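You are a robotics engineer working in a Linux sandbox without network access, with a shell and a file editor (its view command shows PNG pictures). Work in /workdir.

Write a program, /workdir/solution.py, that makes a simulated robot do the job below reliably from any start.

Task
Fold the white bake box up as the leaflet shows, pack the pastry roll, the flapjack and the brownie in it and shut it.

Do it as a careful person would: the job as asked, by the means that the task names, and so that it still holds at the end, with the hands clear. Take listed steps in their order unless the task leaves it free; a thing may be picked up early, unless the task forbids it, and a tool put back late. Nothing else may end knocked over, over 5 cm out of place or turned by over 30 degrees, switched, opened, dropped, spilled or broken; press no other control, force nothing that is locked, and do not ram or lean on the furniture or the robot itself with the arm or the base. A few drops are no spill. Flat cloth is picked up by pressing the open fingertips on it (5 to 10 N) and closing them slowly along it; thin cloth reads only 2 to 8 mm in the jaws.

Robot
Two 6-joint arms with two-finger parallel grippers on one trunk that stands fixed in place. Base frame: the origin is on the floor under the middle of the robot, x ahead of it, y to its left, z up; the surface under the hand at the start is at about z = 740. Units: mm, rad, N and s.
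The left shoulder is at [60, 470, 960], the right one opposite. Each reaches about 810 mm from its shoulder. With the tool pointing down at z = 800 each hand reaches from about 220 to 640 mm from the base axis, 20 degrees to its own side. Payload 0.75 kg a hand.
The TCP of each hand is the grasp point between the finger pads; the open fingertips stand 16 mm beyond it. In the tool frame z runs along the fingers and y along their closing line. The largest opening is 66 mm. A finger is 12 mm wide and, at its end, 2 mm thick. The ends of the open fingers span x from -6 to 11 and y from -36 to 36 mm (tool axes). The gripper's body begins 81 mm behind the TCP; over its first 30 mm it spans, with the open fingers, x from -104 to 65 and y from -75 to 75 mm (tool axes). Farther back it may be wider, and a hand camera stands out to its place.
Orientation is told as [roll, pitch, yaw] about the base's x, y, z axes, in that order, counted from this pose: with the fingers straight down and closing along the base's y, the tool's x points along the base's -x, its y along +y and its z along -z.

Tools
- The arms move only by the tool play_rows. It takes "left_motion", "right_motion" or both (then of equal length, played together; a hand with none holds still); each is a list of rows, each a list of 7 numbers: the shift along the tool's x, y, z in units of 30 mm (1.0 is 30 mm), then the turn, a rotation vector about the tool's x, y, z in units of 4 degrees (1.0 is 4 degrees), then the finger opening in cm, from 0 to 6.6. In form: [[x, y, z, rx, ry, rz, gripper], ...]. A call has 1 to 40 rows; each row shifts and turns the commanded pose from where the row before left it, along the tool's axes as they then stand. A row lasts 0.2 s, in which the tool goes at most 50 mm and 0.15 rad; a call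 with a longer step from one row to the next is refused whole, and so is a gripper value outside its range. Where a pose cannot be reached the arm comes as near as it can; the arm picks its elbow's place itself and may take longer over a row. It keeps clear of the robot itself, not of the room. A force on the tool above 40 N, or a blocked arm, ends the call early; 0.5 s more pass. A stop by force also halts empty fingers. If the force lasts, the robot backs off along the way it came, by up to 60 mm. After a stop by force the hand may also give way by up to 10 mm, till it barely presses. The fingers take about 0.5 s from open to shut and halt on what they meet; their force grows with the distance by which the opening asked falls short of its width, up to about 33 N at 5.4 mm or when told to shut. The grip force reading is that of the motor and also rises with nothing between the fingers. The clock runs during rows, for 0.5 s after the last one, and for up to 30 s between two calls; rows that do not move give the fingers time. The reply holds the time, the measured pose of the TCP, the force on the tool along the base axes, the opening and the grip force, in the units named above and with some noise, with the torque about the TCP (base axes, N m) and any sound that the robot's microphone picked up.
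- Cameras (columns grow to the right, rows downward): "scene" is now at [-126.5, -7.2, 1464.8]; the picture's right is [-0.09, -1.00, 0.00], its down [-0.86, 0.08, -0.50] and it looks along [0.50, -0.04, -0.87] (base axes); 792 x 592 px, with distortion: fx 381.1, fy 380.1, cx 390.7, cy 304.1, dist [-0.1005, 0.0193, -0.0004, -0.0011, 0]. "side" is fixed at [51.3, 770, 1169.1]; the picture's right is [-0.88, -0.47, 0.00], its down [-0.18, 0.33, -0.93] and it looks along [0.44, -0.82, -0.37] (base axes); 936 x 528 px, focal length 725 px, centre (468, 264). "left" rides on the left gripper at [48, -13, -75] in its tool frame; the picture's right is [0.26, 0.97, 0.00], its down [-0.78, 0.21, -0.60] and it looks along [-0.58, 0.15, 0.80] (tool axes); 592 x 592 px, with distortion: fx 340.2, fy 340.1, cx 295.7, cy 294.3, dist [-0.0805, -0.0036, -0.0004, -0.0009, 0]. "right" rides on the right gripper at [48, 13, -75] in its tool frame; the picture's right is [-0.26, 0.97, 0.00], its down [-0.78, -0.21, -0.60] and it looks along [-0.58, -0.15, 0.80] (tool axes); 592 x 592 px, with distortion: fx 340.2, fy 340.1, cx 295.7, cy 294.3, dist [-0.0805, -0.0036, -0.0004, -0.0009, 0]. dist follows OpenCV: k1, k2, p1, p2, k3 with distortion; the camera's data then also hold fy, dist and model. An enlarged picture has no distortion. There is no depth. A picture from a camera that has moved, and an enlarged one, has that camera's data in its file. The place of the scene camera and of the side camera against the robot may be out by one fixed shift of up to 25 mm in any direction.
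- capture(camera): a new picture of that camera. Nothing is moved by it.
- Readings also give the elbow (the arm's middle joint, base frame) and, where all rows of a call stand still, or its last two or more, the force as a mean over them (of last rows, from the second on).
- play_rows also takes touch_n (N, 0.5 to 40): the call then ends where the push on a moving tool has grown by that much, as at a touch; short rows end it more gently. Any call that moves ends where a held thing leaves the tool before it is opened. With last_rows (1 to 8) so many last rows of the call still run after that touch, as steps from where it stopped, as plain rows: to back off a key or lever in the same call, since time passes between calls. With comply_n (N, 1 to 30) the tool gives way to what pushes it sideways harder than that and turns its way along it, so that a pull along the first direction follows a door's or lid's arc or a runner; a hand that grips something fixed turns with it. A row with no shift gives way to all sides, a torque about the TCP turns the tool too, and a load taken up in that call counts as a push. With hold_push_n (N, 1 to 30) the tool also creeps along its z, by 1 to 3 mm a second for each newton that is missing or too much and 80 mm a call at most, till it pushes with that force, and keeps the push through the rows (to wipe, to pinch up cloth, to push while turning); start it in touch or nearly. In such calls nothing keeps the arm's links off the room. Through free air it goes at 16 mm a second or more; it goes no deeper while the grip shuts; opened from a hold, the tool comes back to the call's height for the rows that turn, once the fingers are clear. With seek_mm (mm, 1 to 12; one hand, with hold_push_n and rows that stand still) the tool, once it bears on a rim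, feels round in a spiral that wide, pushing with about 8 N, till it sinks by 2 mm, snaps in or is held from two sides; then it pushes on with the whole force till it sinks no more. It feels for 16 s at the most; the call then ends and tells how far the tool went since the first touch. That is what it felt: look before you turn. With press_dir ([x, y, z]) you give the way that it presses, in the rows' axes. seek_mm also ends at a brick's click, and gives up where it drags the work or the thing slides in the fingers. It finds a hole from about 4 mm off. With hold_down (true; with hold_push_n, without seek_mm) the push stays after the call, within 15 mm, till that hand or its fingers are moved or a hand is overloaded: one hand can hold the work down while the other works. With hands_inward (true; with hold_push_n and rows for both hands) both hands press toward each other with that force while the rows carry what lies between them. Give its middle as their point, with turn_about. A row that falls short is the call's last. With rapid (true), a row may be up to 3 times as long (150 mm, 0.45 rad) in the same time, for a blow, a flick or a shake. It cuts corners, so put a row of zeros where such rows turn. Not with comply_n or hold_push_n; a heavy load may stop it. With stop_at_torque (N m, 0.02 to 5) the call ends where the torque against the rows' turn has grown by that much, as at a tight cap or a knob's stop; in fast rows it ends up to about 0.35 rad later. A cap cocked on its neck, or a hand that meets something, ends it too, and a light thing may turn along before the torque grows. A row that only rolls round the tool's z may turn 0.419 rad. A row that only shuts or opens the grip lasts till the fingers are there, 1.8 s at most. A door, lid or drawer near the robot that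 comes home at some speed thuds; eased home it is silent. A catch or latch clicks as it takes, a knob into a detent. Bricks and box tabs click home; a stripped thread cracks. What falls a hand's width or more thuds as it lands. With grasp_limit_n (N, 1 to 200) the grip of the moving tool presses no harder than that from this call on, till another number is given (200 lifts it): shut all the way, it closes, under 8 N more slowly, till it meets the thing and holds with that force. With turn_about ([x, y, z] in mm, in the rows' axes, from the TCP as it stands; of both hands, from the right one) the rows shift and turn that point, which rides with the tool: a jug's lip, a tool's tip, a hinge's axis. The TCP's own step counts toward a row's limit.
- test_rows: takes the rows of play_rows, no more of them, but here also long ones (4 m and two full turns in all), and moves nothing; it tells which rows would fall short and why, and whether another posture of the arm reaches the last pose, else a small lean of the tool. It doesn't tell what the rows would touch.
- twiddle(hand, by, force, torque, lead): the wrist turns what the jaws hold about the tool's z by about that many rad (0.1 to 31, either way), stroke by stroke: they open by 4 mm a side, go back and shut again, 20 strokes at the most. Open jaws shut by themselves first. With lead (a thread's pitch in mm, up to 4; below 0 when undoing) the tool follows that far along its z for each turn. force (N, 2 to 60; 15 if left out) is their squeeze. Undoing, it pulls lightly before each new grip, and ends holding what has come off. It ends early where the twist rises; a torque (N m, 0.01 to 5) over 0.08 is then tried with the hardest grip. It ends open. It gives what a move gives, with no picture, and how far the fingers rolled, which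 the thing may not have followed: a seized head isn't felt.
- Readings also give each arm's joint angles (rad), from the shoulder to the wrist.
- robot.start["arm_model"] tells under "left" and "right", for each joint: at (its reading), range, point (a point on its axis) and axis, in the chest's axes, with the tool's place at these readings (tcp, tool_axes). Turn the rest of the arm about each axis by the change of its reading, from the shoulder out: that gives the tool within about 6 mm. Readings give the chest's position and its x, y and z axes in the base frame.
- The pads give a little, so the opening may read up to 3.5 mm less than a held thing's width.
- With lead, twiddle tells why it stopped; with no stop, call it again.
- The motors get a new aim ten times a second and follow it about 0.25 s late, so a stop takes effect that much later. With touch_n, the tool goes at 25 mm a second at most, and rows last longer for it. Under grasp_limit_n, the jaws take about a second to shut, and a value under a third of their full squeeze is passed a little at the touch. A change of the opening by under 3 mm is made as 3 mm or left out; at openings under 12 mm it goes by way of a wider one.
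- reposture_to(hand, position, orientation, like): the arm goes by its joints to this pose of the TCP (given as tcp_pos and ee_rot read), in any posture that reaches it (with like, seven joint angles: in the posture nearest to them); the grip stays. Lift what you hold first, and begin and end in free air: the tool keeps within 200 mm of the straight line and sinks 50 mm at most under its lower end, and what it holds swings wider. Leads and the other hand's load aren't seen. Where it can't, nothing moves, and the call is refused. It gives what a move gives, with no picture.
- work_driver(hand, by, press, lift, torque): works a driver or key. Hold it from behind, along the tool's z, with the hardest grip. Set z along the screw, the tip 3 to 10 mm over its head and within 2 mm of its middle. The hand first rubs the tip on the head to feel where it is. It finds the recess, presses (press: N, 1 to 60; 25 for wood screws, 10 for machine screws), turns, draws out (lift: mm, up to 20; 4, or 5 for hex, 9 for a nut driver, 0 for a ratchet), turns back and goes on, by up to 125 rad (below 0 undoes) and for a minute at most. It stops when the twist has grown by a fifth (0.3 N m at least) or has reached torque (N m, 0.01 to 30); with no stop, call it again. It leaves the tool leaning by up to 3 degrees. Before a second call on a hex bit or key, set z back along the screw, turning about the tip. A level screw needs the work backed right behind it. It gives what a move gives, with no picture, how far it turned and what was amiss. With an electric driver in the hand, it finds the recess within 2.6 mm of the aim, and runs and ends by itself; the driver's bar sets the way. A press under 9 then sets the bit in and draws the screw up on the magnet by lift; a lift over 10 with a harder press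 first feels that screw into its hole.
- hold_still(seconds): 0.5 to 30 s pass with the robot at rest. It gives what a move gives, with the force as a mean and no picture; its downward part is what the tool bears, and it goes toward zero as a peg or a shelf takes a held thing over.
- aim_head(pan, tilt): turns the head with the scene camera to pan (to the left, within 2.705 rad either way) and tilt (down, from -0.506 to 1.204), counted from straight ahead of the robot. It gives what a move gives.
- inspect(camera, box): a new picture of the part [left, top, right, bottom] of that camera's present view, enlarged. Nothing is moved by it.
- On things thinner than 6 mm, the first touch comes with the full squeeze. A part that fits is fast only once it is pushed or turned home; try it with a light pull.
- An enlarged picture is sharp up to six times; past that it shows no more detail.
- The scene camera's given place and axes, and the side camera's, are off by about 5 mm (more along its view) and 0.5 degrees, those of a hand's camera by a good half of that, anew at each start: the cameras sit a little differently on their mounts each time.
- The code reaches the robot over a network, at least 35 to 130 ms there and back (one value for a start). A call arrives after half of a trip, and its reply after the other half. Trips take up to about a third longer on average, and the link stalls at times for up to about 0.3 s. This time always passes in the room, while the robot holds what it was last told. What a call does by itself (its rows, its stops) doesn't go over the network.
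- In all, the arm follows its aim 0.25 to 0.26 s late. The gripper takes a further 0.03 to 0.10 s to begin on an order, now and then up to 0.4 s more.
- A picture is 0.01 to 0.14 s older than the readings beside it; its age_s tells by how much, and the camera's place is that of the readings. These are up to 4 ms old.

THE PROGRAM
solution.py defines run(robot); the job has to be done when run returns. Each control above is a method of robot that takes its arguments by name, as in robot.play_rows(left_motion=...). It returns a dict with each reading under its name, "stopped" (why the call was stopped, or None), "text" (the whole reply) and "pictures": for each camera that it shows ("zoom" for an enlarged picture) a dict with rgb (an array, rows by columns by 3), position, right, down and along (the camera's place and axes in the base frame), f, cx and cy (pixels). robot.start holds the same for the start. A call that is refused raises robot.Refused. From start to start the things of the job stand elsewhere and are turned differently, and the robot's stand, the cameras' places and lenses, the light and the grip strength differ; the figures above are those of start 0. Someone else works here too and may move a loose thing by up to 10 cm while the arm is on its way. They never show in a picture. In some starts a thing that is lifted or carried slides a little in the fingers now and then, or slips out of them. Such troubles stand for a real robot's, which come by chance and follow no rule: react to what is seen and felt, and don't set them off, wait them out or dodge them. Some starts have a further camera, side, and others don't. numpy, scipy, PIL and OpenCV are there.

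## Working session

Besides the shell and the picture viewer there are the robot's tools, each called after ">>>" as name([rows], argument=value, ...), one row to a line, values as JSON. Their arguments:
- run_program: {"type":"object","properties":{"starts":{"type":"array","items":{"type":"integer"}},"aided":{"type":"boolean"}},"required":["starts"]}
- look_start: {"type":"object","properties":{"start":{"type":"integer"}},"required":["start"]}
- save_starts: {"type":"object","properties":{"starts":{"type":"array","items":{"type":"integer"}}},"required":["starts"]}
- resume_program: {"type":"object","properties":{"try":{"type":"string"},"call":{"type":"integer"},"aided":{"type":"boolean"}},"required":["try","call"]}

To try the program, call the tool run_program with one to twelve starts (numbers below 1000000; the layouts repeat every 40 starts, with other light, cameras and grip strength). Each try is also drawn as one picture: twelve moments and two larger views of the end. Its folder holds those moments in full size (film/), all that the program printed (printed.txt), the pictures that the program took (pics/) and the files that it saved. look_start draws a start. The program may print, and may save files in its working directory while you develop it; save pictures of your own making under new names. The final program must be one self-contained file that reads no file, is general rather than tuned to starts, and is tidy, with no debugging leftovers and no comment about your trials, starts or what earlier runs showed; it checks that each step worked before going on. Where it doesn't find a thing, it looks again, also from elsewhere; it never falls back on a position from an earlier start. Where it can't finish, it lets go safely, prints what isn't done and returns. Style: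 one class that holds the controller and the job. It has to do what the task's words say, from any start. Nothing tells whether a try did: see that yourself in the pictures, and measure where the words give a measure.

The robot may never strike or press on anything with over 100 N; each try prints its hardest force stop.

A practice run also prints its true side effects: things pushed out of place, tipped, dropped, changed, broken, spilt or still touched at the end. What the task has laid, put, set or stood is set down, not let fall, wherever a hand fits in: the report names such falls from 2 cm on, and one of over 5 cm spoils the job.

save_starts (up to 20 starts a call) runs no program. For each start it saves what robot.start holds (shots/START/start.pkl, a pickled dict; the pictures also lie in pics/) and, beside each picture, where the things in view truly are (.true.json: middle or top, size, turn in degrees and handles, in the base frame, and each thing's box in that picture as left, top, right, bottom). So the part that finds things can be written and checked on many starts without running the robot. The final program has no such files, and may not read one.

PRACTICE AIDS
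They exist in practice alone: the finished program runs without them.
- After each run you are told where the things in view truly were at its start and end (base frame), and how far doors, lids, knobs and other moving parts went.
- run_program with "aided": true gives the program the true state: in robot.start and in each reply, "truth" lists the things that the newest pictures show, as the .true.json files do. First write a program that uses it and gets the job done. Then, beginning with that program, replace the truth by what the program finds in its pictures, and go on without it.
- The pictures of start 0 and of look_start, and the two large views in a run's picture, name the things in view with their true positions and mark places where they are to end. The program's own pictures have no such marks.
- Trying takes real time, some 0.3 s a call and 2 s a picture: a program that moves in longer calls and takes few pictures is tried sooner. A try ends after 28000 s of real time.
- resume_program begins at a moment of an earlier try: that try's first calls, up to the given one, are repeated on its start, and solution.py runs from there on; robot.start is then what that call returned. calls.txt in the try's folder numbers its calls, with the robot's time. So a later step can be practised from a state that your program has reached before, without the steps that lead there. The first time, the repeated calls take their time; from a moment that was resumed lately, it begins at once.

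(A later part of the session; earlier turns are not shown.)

```bash
cd /workdir && cat src/p2.py
```

```text
class BakeBoxJob:
    """The controller of both arms and the job. A step that fails raises RuntimeError."""

    def __init__(self, robot):
        self.robot, self.last = robot, robot.start
        self.troubles = (RuntimeError, robot.Refused)
        self.offset = {h: np.zeros(6) for h in HANDS}
        self.cam_error = {camera: np.zeros(6) for camera in (*HANDS, 'scene')}
        self.tints, self.scene = {}, None
        self.slide = {h: np.zeros(6) for h in HANDS}
        self.bias = {h: np.zeros((2, 6)) for h in HANDS}
        self.load = {h: ZERO for h in HANDS}
        self.grip = {h: 66. for h in HANDS}
        self.sent = {h: self.read_joints(h) for h in HANDS}
        self.goal = dict(self.sent)
        self.box = np.array(FOR_WALLS, float)
        self.angle = dict.fromkeys(HINGES, 0.)
        self.doubt = dict.fromkeys(HINGES, 0.)
        self.bakes = {}
        self.carrying = self.clicked = False

    # ------------------------------------------------------------ arms

    def call(self, name, **args):
        reply = getattr(self.robot, name)(**args)
        self.last = {**self.last, **reply}
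        self.clicked |= bool(re.search('heard.*click', reply.get('text', '')))
        return reply

    def wait(self, seconds):
        self.call('hold_still', seconds=seconds)

    def opening(self, hand):
        return self.last[hand + '_opening']

    def read_joints(self, hand):
        coarse = np.delete(np.array(self.last[hand + '_joint angles'], float), 2)
        tool = Rotation.from_euler('xyz', self.last[hand + '_ee_rot']).as_matrix() @ DOWN
        fine = ik(hand, np.array(self.last[hand + '_tcp_pos'], float), tool, coarse)
        return coarse if fine is None or np.abs(fine - coarse).max() > 0.006 else (fine + coarse) / 2

    def tip_pose(self, hand, q):
        """The true middle of the fingertips and the tool's axes at these joint readings."""
        p, tool = fk(hand, q + self.offset[hand])
        return p + tool @ TIP, tool

    def aim(self, hand):
        return self.tip_pose(hand, self.goal[hand])[0]

    def lag(self, hand):
        """How far the fingertips are from where they should be."""
        return self.tip_pose(hand, self.read_joints(hand))[0] - self.aim(hand)

    def solve(self, hand, tip, tool, near=None):
        q = ik(hand, tip - tool @ TIP, tool, None if near is None else near + self.offset[hand])
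        if q is None:
            return None
        q = q - self.offset[hand]
        return q if (q > Q_MIN + 0.01).all() and (q < Q_MAX - 0.01).all() else None

    def drive(self, hand, q, load):
        """The joint command under which the soft arm comes to q, against its friction and pushing with the load."""
        g, slide = gravity(hand, q), self.slide[hand]
        sag = np.array([0, 3.0, 4.0, 15, 0, 0]) * g
        friction = np.array([3.5, 17 + 0.7 * abs(g[1]), 10, 3.5, 4.5, 4.5])
        learnt = (self.bias[hand][0] * (1 - slide) + self.bias[hand][1] * (1 + slide)) / 2
        p, tool, points, axes = chain(hand, q)
        push = np.cross(axes, p + tool @ TIP - points) @ load / 1000 / STIFFNESS
        return np.clip(q + (slide * friction - sag) / 1000 + learnt + push, Q_MIN, Q_MAX)

    def rows(self, hand, q, grip, load):
        """The rows that take the commanded pose on to these joint angles, opening and push."""
        self.slide[hand] = np.clip(self.slide[hand] + (q - self.goal[hand]) / 0.002, -1, 1)
        command = self.drive(hand, q, load)
        (p0, t0), (p1, t1) = fk(hand, self.sent[hand]), fk(hand, command)
        twist = rotvec(t0.T @ t1)
        count = int(max(np.linalg.norm(p1 - p0) / 48, np.linalg.norm(twist) / 0.145)) + 1
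        self.goal[hand], self.sent[hand], self.grip[hand], self.load[hand] = q, command, grip, load
        return [[*map(float, (t0 @ rotmat(twist * k / count)).T @ (p1 - p0) / count / 30),
                 *map(float, np.degrees(twist) / count / 4), float(np.clip(grip / 10, 0, 6.6))] for k in range(count)]

    def play(self, hand, steps, **options):
        while steps:
            rows, owners = [], []
            for index, step in enumerate(steps):
                rows += self.rows(hand, *step)
                owners += [index] * (len(rows) - len(owners))
                if len(rows) > 34:
                    break
            reply, done = self.call('play_rows', **{hand + '_motion': rows}, **options), owners[-1] + 1
            stopped = reply['stopped']
            if stopped or 'out of reach' in reply['text']:
                self.resync(hand)
            if stopped:
                other = HANDS[hand == LEFT]
                kept = self.goal[other], self.grip[other], self.load[other]
                self.resync(other)
                if self.carrying or 'left the tool' not in stopped:
                    raise RuntimeError(stopped)
                self.call('play_rows', **{other + '_motion': self.rows(other, *kept)})
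                row = re.search(r'row (\d+)', stopped)
                done = owners[min(int(row.group(1)), len(owners)) - 1] + 1 if row else done
                self.call('play_rows', **{hand + '_motion': self.rows(hand, *steps[done - 1])})
            steps = steps[done:]

    def resync(self, hand):
        """Makes the commanded pose the measured one, so that it is known again."""
        q = self.read_joints(hand)
        p, tool = fk(hand, q)
        try:
            self.call('reposture_to', hand=hand, position=p.tolist(),
                      orientation=Rotation.from_matrix(tool @ DOWN).as_euler('xyz').tolist())
        except self.robot.Refused:
            pass
        self.sent[hand], self.goal[hand] = q, self.read_joints(hand)
        self.slide[hand], self.load[hand] = np.zeros(6), ZERO

    def move(self, hand, *points, speed=100, spin=0.45, **options):
        """Goes straight through points (tip, tool, opening, push); what is None or left out stays as it is."""
        q, steps = self.goal[hand], []
        old = (*self.tip_pose(hand, q), self.grip[hand], self.load[hand])
        for point in points:
            new = [last if x is None else x for x, last in zip((*point, None, None, None, None), old)]
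            twist = rotvec(new[1] @ old[1].T)
            count = int(np.ceil(max(np.linalg.norm(new[0] - old[0]) / speed, np.linalg.norm(twist) / spin,
                                    np.linalg.norm(new[3] - old[3]) / 15, 0.1) / 0.2))
            for u in np.arange(1, count + 1) / count:
                tip, _, grip, load = (a + u * (b - a) for a, b in zip(old, new))
                q = self.solve(hand, tip, rotmat(u * twist) @ old[1], q)
                if q is None:
                    raise RuntimeError(f'the {hand} hand cannot reach {np.round(new[0])}')
                steps.append((q, grip, load))
            old = new
        self.play(hand, steps, **options)

    def swing(self, hand, tip, tool, grip=None):
        """Goes by the joints through free air, with no part of the hand sinking under the lower end of the way."""
        start, end = self.goal[hand], self.solve(hand, tip, tool)
        if end is None:
            raise RuntimeError(f'the {hand} hand cannot reach {np.round(tip)}')

        def lowest(q):
            p, axes = self.tip_pose(hand, q)
            return p[2] + (HAND_CORNERS @ axes[2]).min()

        change, floor, steps = np.abs(end - start), min(lowest(start), lowest(end)), []
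        count = int(max(change @ [700, 650, 500, 200, 220, 0] / 26, change.sum() / 0.1, 1)) + 1
        for q in np.linspace(start, end, count + 1)[1:]:
            q = q - EY[[0, 1, 0, 0, 0, 0]] * max(floor - lowest(q), 0) / 400
            steps.append((q, self.grip[hand] if grip is None else grip, ZERO))
        self.play(hand, steps)

    def settle(self, hand):
        """In free air: takes out what friction and sag have left between the aim and the readings."""
        for _ in range(3):
            error, slide = self.goal[hand] - self.read_joints(hand), self.slide[hand]
            wrong = np.flatnonzero(np.abs(error) * [550, 500, 350, 200, 220, 60] > 1.2)
            if not len(wrong):
                return
            for j in wrong:
                if abs(slide[j]) > 0.9:
                    way = int(slide[j] > 0)
                    self.bias[hand][way, j] = np.clip(self.bias[hand][way, j] + 0.5 * error[j], -0.012, 0.012)
                slide[j] = np.sign(error[j])
            self.move(hand, (), ())

    def push(self, hand, force):
        self.move(hand, (None, None, None, -force * EZ))

    def squeeze(self, hand, opening, force=200):
        self.move(hand, (None, None, opening), (), grasp_limit_n=force)

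    def rise(self, hand, height):
        """Stops pushing and takes the fingertips up to this height over the table, drawing in where it must."""
        tip, tool = self.tip_pose(hand, self.goal[hand])
        if tip[2] < TABLE + height - 1 or self.load[hand].any():
            tip[2] = max(tip[2], TABLE + height)
            while np.linalg.norm(tip - 216 * tool[:, 2] - SHOULDER[hand]) > 602:
                tip = tip + 3 * unit(SHOULDER[hand] - tip)
            self.move(hand, (None, None, None, ZERO), (tip,), speed=120)

    def travel(self, hand, pose, height):
        """Goes, no lower than this height, to stand over a pose (tip, tool, opening)."""
        self.rise(hand, height)
        self.swing(hand, np.r_[pose[0][:2], max(TABLE + height, pose[0][2] + 15)], *pose[1:3])

    def descend(self, hand, pose):
        """Goes level to stand over a pose, then straight down to it."""
        self.move(hand, (np.r_[pose[0][:2], self.aim(hand)[2]], *pose[1:]), pose, speed=70)

    def land(self, hand, pose, force, **options):
        """Comes down on a surface from above and presses on it."""
        tip, tool, grip = pose
        self.descend(hand, (tip + 8 * EZ, tool, grip))
        self.settle(hand)
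        self.move(hand, (tip,), (None, None, None, -force * EZ), speed=20, **options)

    def park(self, hand):
        if np.linalg.norm(self.aim(hand) - REST[hand]) > 40:
            self.rise(hand, min(self.box_height() + 25, 230 if hand == RIGHT else 110))
            self.swing(hand, REST[hand], DOWN, 66)
            self.resync(hand)

    def withdraw(self):
        """Lets go of whatever is held, a bake only once it is low, and takes both hands out of the way."""
        carrying, self.carrying = self.carrying, False
        for hand in HANDS:
            self.resync(hand)
            if hand == LEFT and carrying and self.opening(hand) > 15:
                low = np.r_[self.aim(hand)[:2], min(self.aim(hand)[2], TABLE + 14)]
                try:
                    self.move(hand, (low,), speed=25, touch_n=8)
                except self.troubles:
                    pass
            self.squeeze(hand, min(66, self.opening(hand) + (10 if hand == LEFT else 28)))
            self.park(hand)

    def best_flip(self, poses):
        """Which way round (0 or 180) the right hand goes through poses(flip) with the least roll of its wrist."""
        def roll(flip):
            q, most = None, 0
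            for tip, tool, *_ in poses(flip):
                q = self.solve(RIGHT, tip, tool, q)
                if q is None:
                    break
                most = max(most, abs(q[5]))
            return most + 10 * (q is None)
        return min((0, 180), key=roll)

    def reach(self, pose, rolls):
        """The last of these rolls up to which the right hand follows pose(roll) smoothly."""
        q, best = self.goal[RIGHT], rolls[0]
        for roll in rolls:
            new = self.solve(RIGHT, *pose(roll)[:2], q)
            if new is None or new[1] > 1.05 or (roll > rolls[0] and np.abs(new - q).max() > 0.25):
                break
            best, q = roll, new
        return best

    # ------------------------------------------------------------ the box's frame

    def state(self, angles=()):
        return np.r_[self.box, list({**self.angle, **dict(angles)}.values())]

    def world(self, point):
        return placed(point, self.box)

    def local(self, point):
        return (point - self.world(ZERO)) @ rz(self.box[2])

    def spot(self, panel, point, angles=()):
        """Where a point of the flat blank (z from the card's middle, inward) lies in the box's frame."""
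        spins, shifts = frames(self.state(angles))
        return self.local(spins[INDEX[panel]] @ point + shifts[INDEX[panel]])

    def box_height(self):
        return np.vstack(panel_corners(self.state()))[:, 2].max() - TABLE

    def pose(self, point, spin, lean=0, way=0, opening=None):
        return self.world(point), rz(self.box[2]) @ tilted(spin, lean, way), opening

    def leaning(self, hand, point, lean, opening=0):
        """A pose at a point of the box with the wrist leant towards the shoulder, for reach."""
        tip = self.world(point)
        way = bearing(SHOULDER[hand] - tip)
        return tip, tilted(way + 180, lean, way), opening

    def stand(self, foot, way, roll, width, flip, opening=None):
        """A pose with one fingertip at the foot and the other that far off towards 'way', raised by the roll."""
        across = rz(way) @ [cos(roll), 0, sin(roll)]
        return self.pose(foot + across * width / 2, way - 90 + flip, roll, way + 180,
                         width if opening is None else opening)

    def expect(self, name, angle, doubt):
        self.angle[name], self.doubt[name] = angle, doubt

    # ------------------------------------------------------------ seeing

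    def view(self, camera, around=None, size=None):
        """A picture and its camera's true pose; of the scene camera also enlarged, around a point."""
        if around is None:
            pic = dict(self.call('capture', camera=camera)['pictures'][camera])
            self.scene = pic if camera == 'scene' else self.scene
        else:
            eye, axes = self.cam_pose(self.scene)
            middle, shape = project(self.scene, around, eye, axes), np.array(self.scene['rgb'].shape[1::-1])
            half = size * self.scene['f'] / np.linalg.norm(around - eye) * shape / shape[0]
            corner = np.clip(middle - half, 0, shape - 2 * half)
            box = np.r_[corner, corner + 2 * half].astype(int).tolist()
            pic = dict(self.call('inspect', camera=camera, box=box)['pictures']['zoom'])
        pic['camera'] = camera
        if camera in HANDS:
            (eye, axes), (at, turned) = told_pose(pic), mount(camera)
            tool, read = rotmat(rotvec(axes @ turned.T)), self.read_joints(camera)
            q = ik(camera, eye - tool @ at, tool, read)
            pic['q'] = q if q is not None and np.abs(q - read).max() < 0.02 else read
            pic['opening'] = self.opening(camera)
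        return prepare(pic), self.cam_pose(pic)

    def cam_pose(self, pic):
        camera = pic['camera']
        error = self.cam_error[camera]
        if camera == 'scene':
            eye, axes = told_pose(pic)
            return eye + error[:3], rotmat(error[3:]) @ axes
        (p, tool), (at, turned) = fk(camera, pic['q'] + self.offset[camera]), mount(camera, error)
        return p + tool @ at, tool @ turned

    def box_view(self):
        corners = np.vstack(panel_corners(self.state()))
        middle = (corners.min(0) + corners.max(0)) / 2
        return self.view('scene', middle, np.linalg.norm(corners - middle, axis=1).max() + 35)

    def fit(self, views, state, slack):
        """The state that suits the views, the views with their cameras eased to it, and the share of edges seen."""
        state, views = fit_box(views, state, np.r_[slack, slack, slack / 2.3, list(self.doubt.values())])
        marks = edge_marks(views[0], state)
        return state, views, (marks > 0.5).sum() / max(len(marks), 70)

    def locate(self, view, yaws):
        """Searches the whole table for the box."""
        fits = [self.fit([view], np.r_[place, self.state()[3:]], 8)
                for place in search_box(view, self.state(), yaws)[:3]]
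        return max(fits, key=lambda fit: fit[2], default=(self.state(), [view], 0))

    def look(self, *hinges, hand=None):
        """Measures the box, searching widely for the angles of these hinges. False if it isn't made out."""
        views = [self.box_view()]
        state, _, share = self.fit(views, self.state(), 10)
        if share < 0.7:
            other, _, other_share = self.locate(views[0], self.box[2] + np.arange(-40, 41, 4))
            state, share = (other, other_share) if other_share > share else (state, share)
        if share < 0.5:
            return False
        if hand:
            views.append(self.view(hand))
        state, views, _ = self.fit(views, state, 3)
        for name in hinges:
            k, group = 2 + INDEX[name], {name}
            for other in HINGES:
                group |= {other} if PANELS[other][0] in group else set()

            def merit(angle):
                tried = np.r_[state[:k], angle, state[k + 1:]]
                seen = sum((edge_marks(view, tried, group) - 0.4).sum() for view in views)
                return seen - 0.5 * ((angle - self.angle[name]) / max(self.doubt[name], 8)) ** 2

            state[k] = max(np.arange(0, 111, 2.), key=merit)
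        self.doubt.update(dict.fromkeys(hinges, 3.))
        state = self.fit(views, state, 2)[0] if hinges else state
        self.box, self.angle = np.r_[state[:2], wrap(state[2])], dict(zip(HINGES, state[3:]))
        return True

    def survey(self, *hinges):
        """Measures the box with both hands out of the way, searching the whole scene if need be."""
        for hand in HANDS:
            self.park(hand)
        for _ in range(3):
            if self.look(*hinges):
                return
            self.box = self.locate(self.view('scene'), np.arange(0, 360, 5))[0][:3]
        raise RuntimeError('the box is not to be made out')

    def hover(self, pose, *hinges, height=80):
        """Brings the right hand over pose() and measures the box from there."""
        for _ in range(3):
            before = pose()[0]
            self.travel(RIGHT, pose(), height)
            if not self.look(*hinges, hand=RIGHT):
                self.park(RIGHT)
                if not self.look(*hinges):
                    raise RuntimeError('the box is not to be made out')
            if np.linalg.norm(pose()[0] - before) < 30:
                return
        raise RuntimeError('the box keeps moving')

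    def colour_view(self, camera, *zoom):
        """A view with each pixel's tint against the card's, and with where no black arm or finger hides it."""
        pic, cam = self.view(camera, *zoom)
        card, wood = self.tints[camera]
        rgb = cv2.GaussianBlur(pic['smooth'], (0, 0), 1)
        pic['tints'] = ((tints(rgb) - card) * WOOD.sum() / (wood - card).sum()).astype(np.float32)
        black = (rgb[..., 0] < 0.28 * np.percentile(rgb[..., 0], 95)) & (pic['tints'][..., 0] < 0.2)
        pic['unhidden'] = 1 - (black & (pic['clear'] < 0.5)).astype(np.float32)
        return pic, cam

    def find_bakes(self, wanted):
        self.park(LEFT)
        for zoom in ((np.array([450, 90, TABLE]), 400), (np.array([430, -100, TABLE]), 450), ()):
            self.bakes = search_bakes(self.colour_view('scene', *zoom))
            if wanted in self.bakes:
                return
        raise RuntimeError(f'the {wanted} is not to be seen')

    def find_blank(self):
        for hand in HANDS:
            self.resync(hand)
            self.park(hand)
        for pan, tilt in ((-0.1, 0.9), (-0.4, 0.9), (0.25, 0.9), (-0.1, 0.7)):
            self.call('aim_head', pan=pan, tilt=tilt)
            self.box = self.locate(self.view('scene'), np.arange(0, 360, 5))[0][:3]
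            view = self.box_view()
            self.box = self.fit([view], self.state(), 8)[0][:3]
            match = match_outline(*view, self.state())
            if match:
                self.box[2] = wrap(self.box[2])
                return self.adjust([match], {})
        raise RuntimeError('the flat box is not to be seen')

    def calibrate(self, *hands):
        """Finds the arms' joint offsets and the cameras' true mounts from views of the flat blank."""
        for _ in range(3):
            start, matches, fingers = self.box.copy(), [match_outline(*self.box_view(), self.state())], {}
            for hand in hands:
                middle, pics = self.world((0, -60, 0)), []
                for x, y, z, *turn in VIEWS[hand]:
                    tip, tool = middle + (x, y, z), tilted(*turn)
                    if self.solve(hand, tip, tool) is not None:
                        self.swing(hand, tip, tool, 66)
                        self.settle(hand)
                        view = self.view(hand)
                        pics.append(view[0])
                        matches.append(match_outline(*view, self.state()))
                fingers[hand] = match_fingers(hand, pics) if pics else None
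                self.park(hand)
            self.survey()
            matches = [m for m in matches if m]
            cameras = [m['pic']['camera'] for m in matches]
            unmoved = self.misplaced(start) < 6
            if unmoved and 'scene' in cameras and all(cameras.count(hand) >= 3 for hand in hands):
                self.adjust(matches, fingers)
                for camera in set(cameras):
                    self.tints[camera] = np.median([m['tints'] for m in matches if m['pic']['camera'] == camera], 0)
                return
        raise RuntimeError('the cameras do not make out the flat box')

    def adjust(self, matches, fingers):
        """Takes on the joint offsets, camera mounts and place of the blank that explain all matches together."""
        spread = np.r_[[0.015, 0.015, 0.015, 0.05, 0.03, 0.05] * 2, ([3.] * 3 + [0.004] * 3) * 2,
                       [15.] * 3, [0.01] * 3, 100, 100, 60]
        prior = np.r_[np.zeros(30), self.box]
        start = np.concatenate([*self.offset.values(), *self.cam_error.values(), self.box])

        def misfit(match, places, cam):
            return ((project(match['pic'], places, *cam) - match['found']) * match['normal']).sum(1)

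        def residuals(y):
            *parts, self.box = np.split(y * spread + prior, range(6, 31, 6))
            self.offset, self.cam_error = dict(zip(HANDS, parts)), dict(zip(self.cam_error, parts[2:]))
            return np.concatenate([misfit(m, self.world(m['points']), self.cam_pose(m['pic'])) / 2 for m in matches]
                                  + [misfit(m, m['points'], mount(hand, self.cam_error[hand]))
                                     for hand, m in fingers.items()] + [y])

        residuals(least_squares(residuals, (start - prior) / spread, loss='soft_l1', f_scale=1.5, max_nfev=30).x)
```

```bash
cd /workdir && sed -n 1,330p src/p3.py
```

```text
    # ------------------------------------------------------------ moving the box

    def insist(self, done, act, tries=4):
        """Acts until done() holds; after a try that went wrong the hands draw back and the box is looked at anew."""
        for _ in range(tries):
            if done():
                return
            try:
                act()
            except self.troubles as trouble:
                print(f'trying again, as {trouble}')
                self.withdraw()
                self.survey(*[name for name in HINGES if self.doubt[name] > 5])
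        if not done():
            raise RuntimeError(f'{tries} tries did not do it')

    def misplaced(self, target):
        return np.hypot(*(self.box - target)[:2]) + 2.5 * abs(wrap(self.box[2] - target[2]))

    def draw_near(self):
        """Presses the fingertips on the flat blank and draws it, without turning it, to where it is easy to reach."""
        def target():
            return np.array([400 + max(0, -0.8 * wrap(self.box[2], 180)), FOR_WALLS[1], self.box[2]])

        def act():
            flip = self.best_flip(lambda f: [self.pose((0, -30, CARD), 90 + f)])
            self.hover(lambda: self.pose((0, -30, CARD), 90 + flip, opening=66), height=60)
            self.land(RIGHT, self.pose((0, -30, CARD), 90 + flip, opening=66), 5)
            self.box = target()
            self.move(RIGHT, self.pose((0, -30, CARD), 90 + flip), speed=60)
            self.survey()

        self.insist(lambda: self.misplaced(target()) < 30, act)

    def place(self, target, tolerance=12):
        self.insist(lambda: self.misplaced(target) < tolerance, lambda: self.carry_box(target), 7)

    def carry_box(self, target):
        """Pinches a side wall that stands, the nearer if both do, and slides the box by it towards the target."""
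        wall, sx = ('right side', -1) if self.angle['right side'] > 60 else ('left side', 1)
        turn = wrap(target[2] - self.box[2])
        end = np.array([*(target[:2] if abs(turn) < 80 else self.box[:2]), self.box[2] + np.clip(turn, -80, 80)])

        def pose(flip, box=None):
            box = self.box if box is None else box
            return placed(self.spot(wall, (sx * 121, 0, 0)), box), rz(box[2]) @ tilted(90 + flip), 22

        flip = self.best_flip(lambda f: [pose(f, box) for box in np.linspace(self.box, end, 4)])
        self.hover(lambda: pose(flip), height=max(85, self.box_height() + 25))
        self.descend(RIGHT, pose(flip))
        self.squeeze(RIGHT, 0, 15)
        if self.opening(RIGHT) < 0.9 or self.lag(RIGHT)[2] > 8:
            raise RuntimeError('the wall is not between the fingers')
        self.move(RIGHT, *[pose(flip, box)[:2] for box in np.linspace(self.box, end, 4)[1:]], speed=80, spin=0.3)
        self.box = end
        self.squeeze(RIGHT, 22)
        self.survey()

    # ------------------------------------------------------------ creasing

    def hinge(self, name):
        """A point of a hinge that lies flat, the way to its panel's free edge, and the distance to that edge."""
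        _, at, way, shape = PANELS[name]
        length = 54.8 if name == 'top' else max((np.array(shape) - at) @ way)
        return np.array([*at, CARD]), np.array([*way, 0.]), length

    def crease(self, name, least, rest, station=None):
        """Folds a panel up, with the box at a station, till it stays at no less than the least angle."""
        def over(flip):
            at, way, length = self.hinge(name)
            return self.stand(at - way * 8, bearing(way), 0, 66, flip)

        def act():
            if station:
                self.place(station, 32 if rounds else 12)
            rounds.append(name)
            at, way, _ = self.hinge(name)
            flip = self.best_flip(lambda f: [self.stand(at - way * 15, bearing(way), roll, 50, f)
                                             for roll in (0, 20, 40)])
            if np.linalg.norm(self.aim(RIGHT) - over(flip)[0]) > 120:
                self.hover(lambda: over(flip), name, height=max(80, self.box_height() + 25))
            if self.angle[name] < 32:
                self.pry(name, flip, len(misses))
            elif self.angle[name] < 66 or name in SIDES:
                self.bend(name, flip, rest / KEPT_SHARE)
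            else:
                self.stroke(name, flip, rest / KEPT_SHARE)
            self.hover(lambda: over(flip), name)
            if self.angle[name] < 6:
                misses.append(name)

        rounds, misses = [], []
        self.insist(lambda: self.angle[name] >= least, act, 12)

    def pry(self, name, flip, misses):
        """One fingertip stands on the card by the hinge; the other pinches the free edge and rolls it up."""
        at, way, length = self.hinge(name)
        angle = self.angle[name]
        width = min(66, length * cos(angle) + 19)
        gap = min(7.5, (width - length * cos(angle)) / 2)
        foot, inward = at + way * (length * cos(angle) + gap - width), -rz(self.box[2]) @ way
        level = (0.7, 1.5, -0.1, 2.3, -0.9)[misses % 5] - np.degrees(CARD / width)

        def pose(roll, width, opening=None):
            return self.stand(foot, bearing(way), roll, width, flip, opening)

        def load(roll):
            return 3 * inward - (10.5 + 2 * sin(roll)) * EZ

        def holds():
            return self.last['right_finger_force'] > 2

        self.land(RIGHT, pose(level, width), 8)
        limit = (34 if name == 'top' else 20) if angle < 6 else self.reach(lambda r: pose(r, 40), range(0, 54, 2)) - 2
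        self.move(RIGHT, pose(level, width - gap, width - gap - 7), (), (None, None, None, 3 * inward - 9 * EZ),
                  grasp_limit_n=8)
        if holds():
            now, roll = self.opening(RIGHT), 7
            self.expect(name, angle + 8, 15)
            self.move(RIGHT, (*pose(3, now, now - 7), load(0)), pose(roll, now, now - 7),
                      spin=0.1 if angle < 6 else 0.2)
            while holds() and roll < limit:
                now, roll = self.opening(RIGHT), min(roll + 15, limit)
                self.move(RIGHT, (*pose(roll, now - 2, now - 9), load(roll)), spin=0.22)
            if holds():
                self.wait(4)
            now = self.opening(RIGHT)
            self.expect(name, max(angle, 0.55 * (angle + 1.2 * roll) - 2), 12)
            self.move(RIGHT, (*pose(roll / 2, now, now - 4), -7 * EZ))
        self.squeeze(RIGHT, width)
        self.move(RIGHT, (*pose(0, width), ZERO))

    def bend(self, name, flip, peak):
        """Grips a raised panel by its faces, close to the hinge, and bends it on."""
        at, way, length = self.hinge(name)

        def pose(roll, opening=None):
            return self.stand(at + 13 * (cos(roll) * EZ - sin(roll) * way), bearing(way), roll, 0, flip, opening)

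        roll, width = np.clip(self.angle[name] - 60, -22, 0), min(60, length * cos(self.angle[name]) + 16)
        outer = at + way * (length * cos(self.angle[name]) + 9) + 2 * EZ
        self.descend(RIGHT, self.stand(outer - (way * cos(roll) + EZ * sin(roll)) * width, bearing(way), roll, width,
                                       flip))
        self.doubt[name] = 30
        self.move(RIGHT, pose(roll, 0), (), (), speed=25, grasp_limit_n=15)
        self.wait(1)
        self.move(RIGHT, pose(0))
        if not 0.9 < self.opening(RIGHT) < 9:
            raise RuntimeError('the panel is not between the fingers')
        most = self.reach(pose, range(0, int(min(peak - 89, 55)), 2))
        self.move(RIGHT, *[pose(roll) for roll in np.linspace(0, most, 5)[1:]], spin=0.35)
        self.wait(8)
        self.expect(name, KEPT_SHARE * (90 + most), 10)
        self.move(RIGHT, pose(most / 2), pose(0))
        self.squeeze(RIGHT, 20 + length * cos(self.angle[name]))

    def stroke(self, name, flip, peak):
        """One fingertip stands on the card inside the hinge; the other sweeps the raised panel over towards it."""
        at, way, length = self.hinge(name)

        def edge(angle):
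            return -length * cos(angle) - 1.5 * sin(angle), length * sin(angle) - 1.5 * cos(angle) - 1.5

        def touching(angle, most):
            """Roll and opening at which the moving finger holds the panel at this angle."""
            x, z = edge(angle)
            far, slope = np.hypot(inside - x, z), bearing((inside - x, z))
            roll = most if angle > 120 else min(most, slope - np.degrees(np.arcsin(min(14 / far, 1))))
            if angle < roll + 85:
                return roll, far * (cos(slope - roll) - 0.095 * sin(slope - roll))
            return roll, (inside * sin(angle) + 1.5 + 1.5 * cos(angle)) / sin(angle - roll)

        def pose(roll, width, opening=None):
            return self.stand(at - way * inside, bearing(way), roll, min(width, 66), flip, opening)

        start = self.angle[name]
        x, z = edge(start)
        inside = min(length - 4, np.sqrt(63.5 ** 2 - z * z) + x)
        roll, width = touching(start, min(38, start - 52))
        self.land(RIGHT, pose(roll, width + 6), 8)
        most, inward = self.reach(lambda r: pose(r, 25), range(int(roll), 40, 2)) - 1, -rz(self.box[2]) @ way
        slant = np.tan(np.radians(most + 5))
        peak = min(peak, max(a for a in range(90, 170) if edge(a)[0] < inside + edge(a)[1] * slant))
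        self.expect(name, KEPT_SHARE * peak, 15)
        for angle in (*np.arange(start + 12, peak - 8, 20), peak):
            roll, width = touching(angle, min(most, angle - 52))
            self.move(RIGHT, (*pose(roll, width, width - 1), 2 * inward - 9 * EZ), spin=0.25, speed=20,
                      grasp_limit_n=200)
            if self.lag(RIGHT)[2] > 9:
                raise RuntimeError('the finger is caught on the edge')
        self.wait(8)
        roll, width = touching(max(start, KEPT_SHARE * peak), most)
        tip, tool, grip = pose(roll, width + 7)
        self.move(RIGHT, (None, None, None, ZERO), (tip + 5 * EZ, tool, grip), speed=25)

    # ------------------------------------------------------------ the walls

    def pin(self, point, lean=33):
        """The left hand holds the card down with its shut fingertips."""
        pose = self.leaning(LEFT, point, lean)
        self.travel(LEFT, pose, 78)
        self.land(LEFT, pose, 9, grasp_limit_n=10)

    def fold_ear(self, name, sx, sy):
        """Grips an ear from above and swings it far in, while the left hand holds the blank."""
        wall = PANELS[name][0]

        def pose(angle, flip, upright=None, opening=None):
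            point = self.spot(name, (sx * 125.5, sy * 106.7, 0), {name: angle, wall: upright or self.angle[wall]})
            return self.pose(point, sy * (sx * angle - 90) + flip, opening=opening)

        if not self.load[LEFT].any():
            self.place(FOR_WALLS)
            self.pin((-sx * 64, 158, CARD))
        start = self.angle[name]
        flip = self.best_flip(lambda f: [pose(a, f) for a in np.linspace(start, 153, 6)])
        self.hover(lambda: pose(start, flip, opening=24))
        self.descend(RIGHT, pose(start, flip))
        self.doubt[name] = 40
        self.squeeze(RIGHT, 0, 5)
        if self.opening(RIGHT) < 0.9 or self.lag(RIGHT)[2] > 8:
            raise RuntimeError('the ear is not between the fingers')
        self.move(RIGHT, *[pose(a, flip, 92) for a in np.linspace(start, 153, 11)[1:]])
        self.wait(8)
        self.move(RIGHT, *[pose(a, flip, 90) for a in np.linspace(153, 92, 5)[1:]])
        self.squeeze(RIGHT, 16)
        self.expect(name, 89, 8)
        self.rise(RIGHT, 80)
        self.look(name, hand=RIGHT)

    def fold_ears(self, side, sx):
        for name, sy in ((f'{side} front ear', 1), (f'{side} back ear', -1)):
            self.insist(lambda: self.angle[name] > 60, lambda: self.fold_ear(name, sx, sy))
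        self.park(LEFT)

    def raise_front(self):
        """The right hand holds the base while the left gets under the inner wall and lifts the front wall."""
        if self.angle['front'] < 10:
            self.crease('top', 20, 20, FOR_WALLS)
        self.place(FOR_WALLS)
        flip = self.best_flip(lambda f: [self.stand((0, 2, CARD), 90, 30, 0, f)])
        self.hover(lambda: self.stand((0, 2, CARD), 90, 30, 0, flip), height=max(80, self.box_height() + 20))
        self.land(RIGHT, self.stand((0, 2, CARD), 90, 30, 0, flip), 10)
        front, top = self.angle['front'], self.angle['top']

        def pose(front, top, along, lean, off=1.5, lower=0):
            point = self.spot('inner', (-30, 131.9 + along, -off), {'front': front, 'top': top})
            return self.leaning(LEFT, point - lower * EZ, lean)

        path = [(front, top + 4, 48, 35, 0, 12), (3, 42, 48, 35, 0, 12), (15, 45, 48, 36, 0, 12),
                (30, 45, 40, 39, 1.5, 3), (45, 45, 37, 43), (60, 42, 37, 47), (75, 40, 37, 51), (90, 36, 37, 54),
                (97, 34, 37, 55)]
        tip, tool, _ = pose(front, top, 48, 35, 0, 12)
        tip = tip + rz(self.box[2]) @ (0, 14, 0)
        self.travel(LEFT, (tip, tool, 0), 75)
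        self.move(LEFT, (tip,), grasp_limit_n=10)
        self.settle(LEFT)
        self.expect('front', 52, 15)
        self.expect('top', 28, 4)
        self.move(LEFT, *[pose(*step) for step in path if step[0] >= front or front < 3], speed=40)
        self.wait(8)
        self.move(LEFT, pose(75, 30, 37, 51), pose(50, 20, 37, 45, 10), speed=60)
        self.rise(LEFT, 130)
        self.survey('front')

    def fold_over(self):
        """The right hand holds the back down while the left folds the inner wall over the ears, into the box.

        One fingertip does the folding and sets the upper crease first, by pressing close to it; the other stands
        outside the front wall, and at last both squeeze the wall, so that its tabs come over their slots.
        """
        def anchor(flip):
            return self.pose((0, -100, CARD), 90 + flip, 25, -90, 56)

        def pose(front, top, inner, along, roll, width, off=2.7):
            tool = rz(self.box[2]) @ ry(-22) @ rx(-roll) @ DOWN
            tip = self.spot('inner', (-15, 131.9 + along, -off), {'front': front, 'top': top, 'inner': inner})
            return self.world(tip) + tool[:, 1] * width / 2, tool, width

        self.place(FOR_LOCKING, 10)
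        flip = self.best_flip(lambda f: [anchor(f)])
        self.hover(lambda: anchor(flip), height=125)
        self.land(RIGHT, anchor(flip), 10)
        self.look('front', 'top')
        front, top = self.angle['front'], self.angle['top']
        first = pose(front, top, 0, 35, 42, 53, 15)
        self.travel(LEFT, first, first[0][2] - TABLE + 60)
        self.move(LEFT, first, grasp_limit_n=200)
        self.settle(LEFT)
        for name, doubt in (('front', 25), ('top', 4), ('inner', 4)):
            self.expect(name, 89, doubt)
        path = ((0, front, top, 0, 35, 42, 53), (0, max(front, 70), top + 9, 0, 35, 32, 53),
                (0, 89, top + 19, 0, 35, 22, 53), (2, 86, 72, 0, 25, 22, 42), (8, 84, 104, 0, 13, 22, 26),
                (10, 84, 104, 0, 13, 22, 26), (4, 88, 98, 8, 35, 0, 52), (4, 90, 97, 34, 36, 0, 44),
                (4, 90, 97, 50, 37, 0, 34), (2, 90, 97, 58, 38, 0, 28))
        for force, *step in path:
            self.move(LEFT, (*pose(*step), -force * EZ), speed=40)
        tip = pose(90, 90, 90, 38, 0, 10, 1.5)[0]
        self.move(LEFT, (tip, None, 0, -4 * EZ), (), (), speed=30)
        self.wait(3)
        for _ in range(3):
            self.move(LEFT, (tip + 5 * EZ, None, None, 4 * EZ), (), (), (tip, None, None, -5 * EZ), (), speed=20)
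            if self.opening(LEFT) < 11:
                break
        self.move(LEFT, (None, None, 45, ZERO), ())
        self.rise(LEFT, 120)
        self.doubt.update(dict.fromkeys(SIDES, 4))
        self.survey('front')

    def seat_front(self):
        """Presses on the wall's top, so that the tabs click into their slots."""
        flip = self.best_flip(lambda f: [self.pose((0, 69, 55), 90 + f)])
        self.hover(lambda: self.pose((0, 69, 55), 90 + flip, opening=0), height=100)
        self.land(RIGHT, self.pose((0, 69, 55), 90 + flip, opening=0), 4)
        for force in (8, 13, 16):
            self.push(RIGHT, force)
        if self.clicked:
            for name in HINGES:
                if self.angle[name] > 50:
                    self.expect(name, 90, 1.5)
        self.survey()

    def lock_front(self):
        if self.angle['front'] < 75:
            self.fold_over()
        if self.angle['front'] > 75:
            self.seat_front()

    def raise_back(self):
        """The left hand holds the base while the right takes the far wing and swings back wall and lid up."""
```

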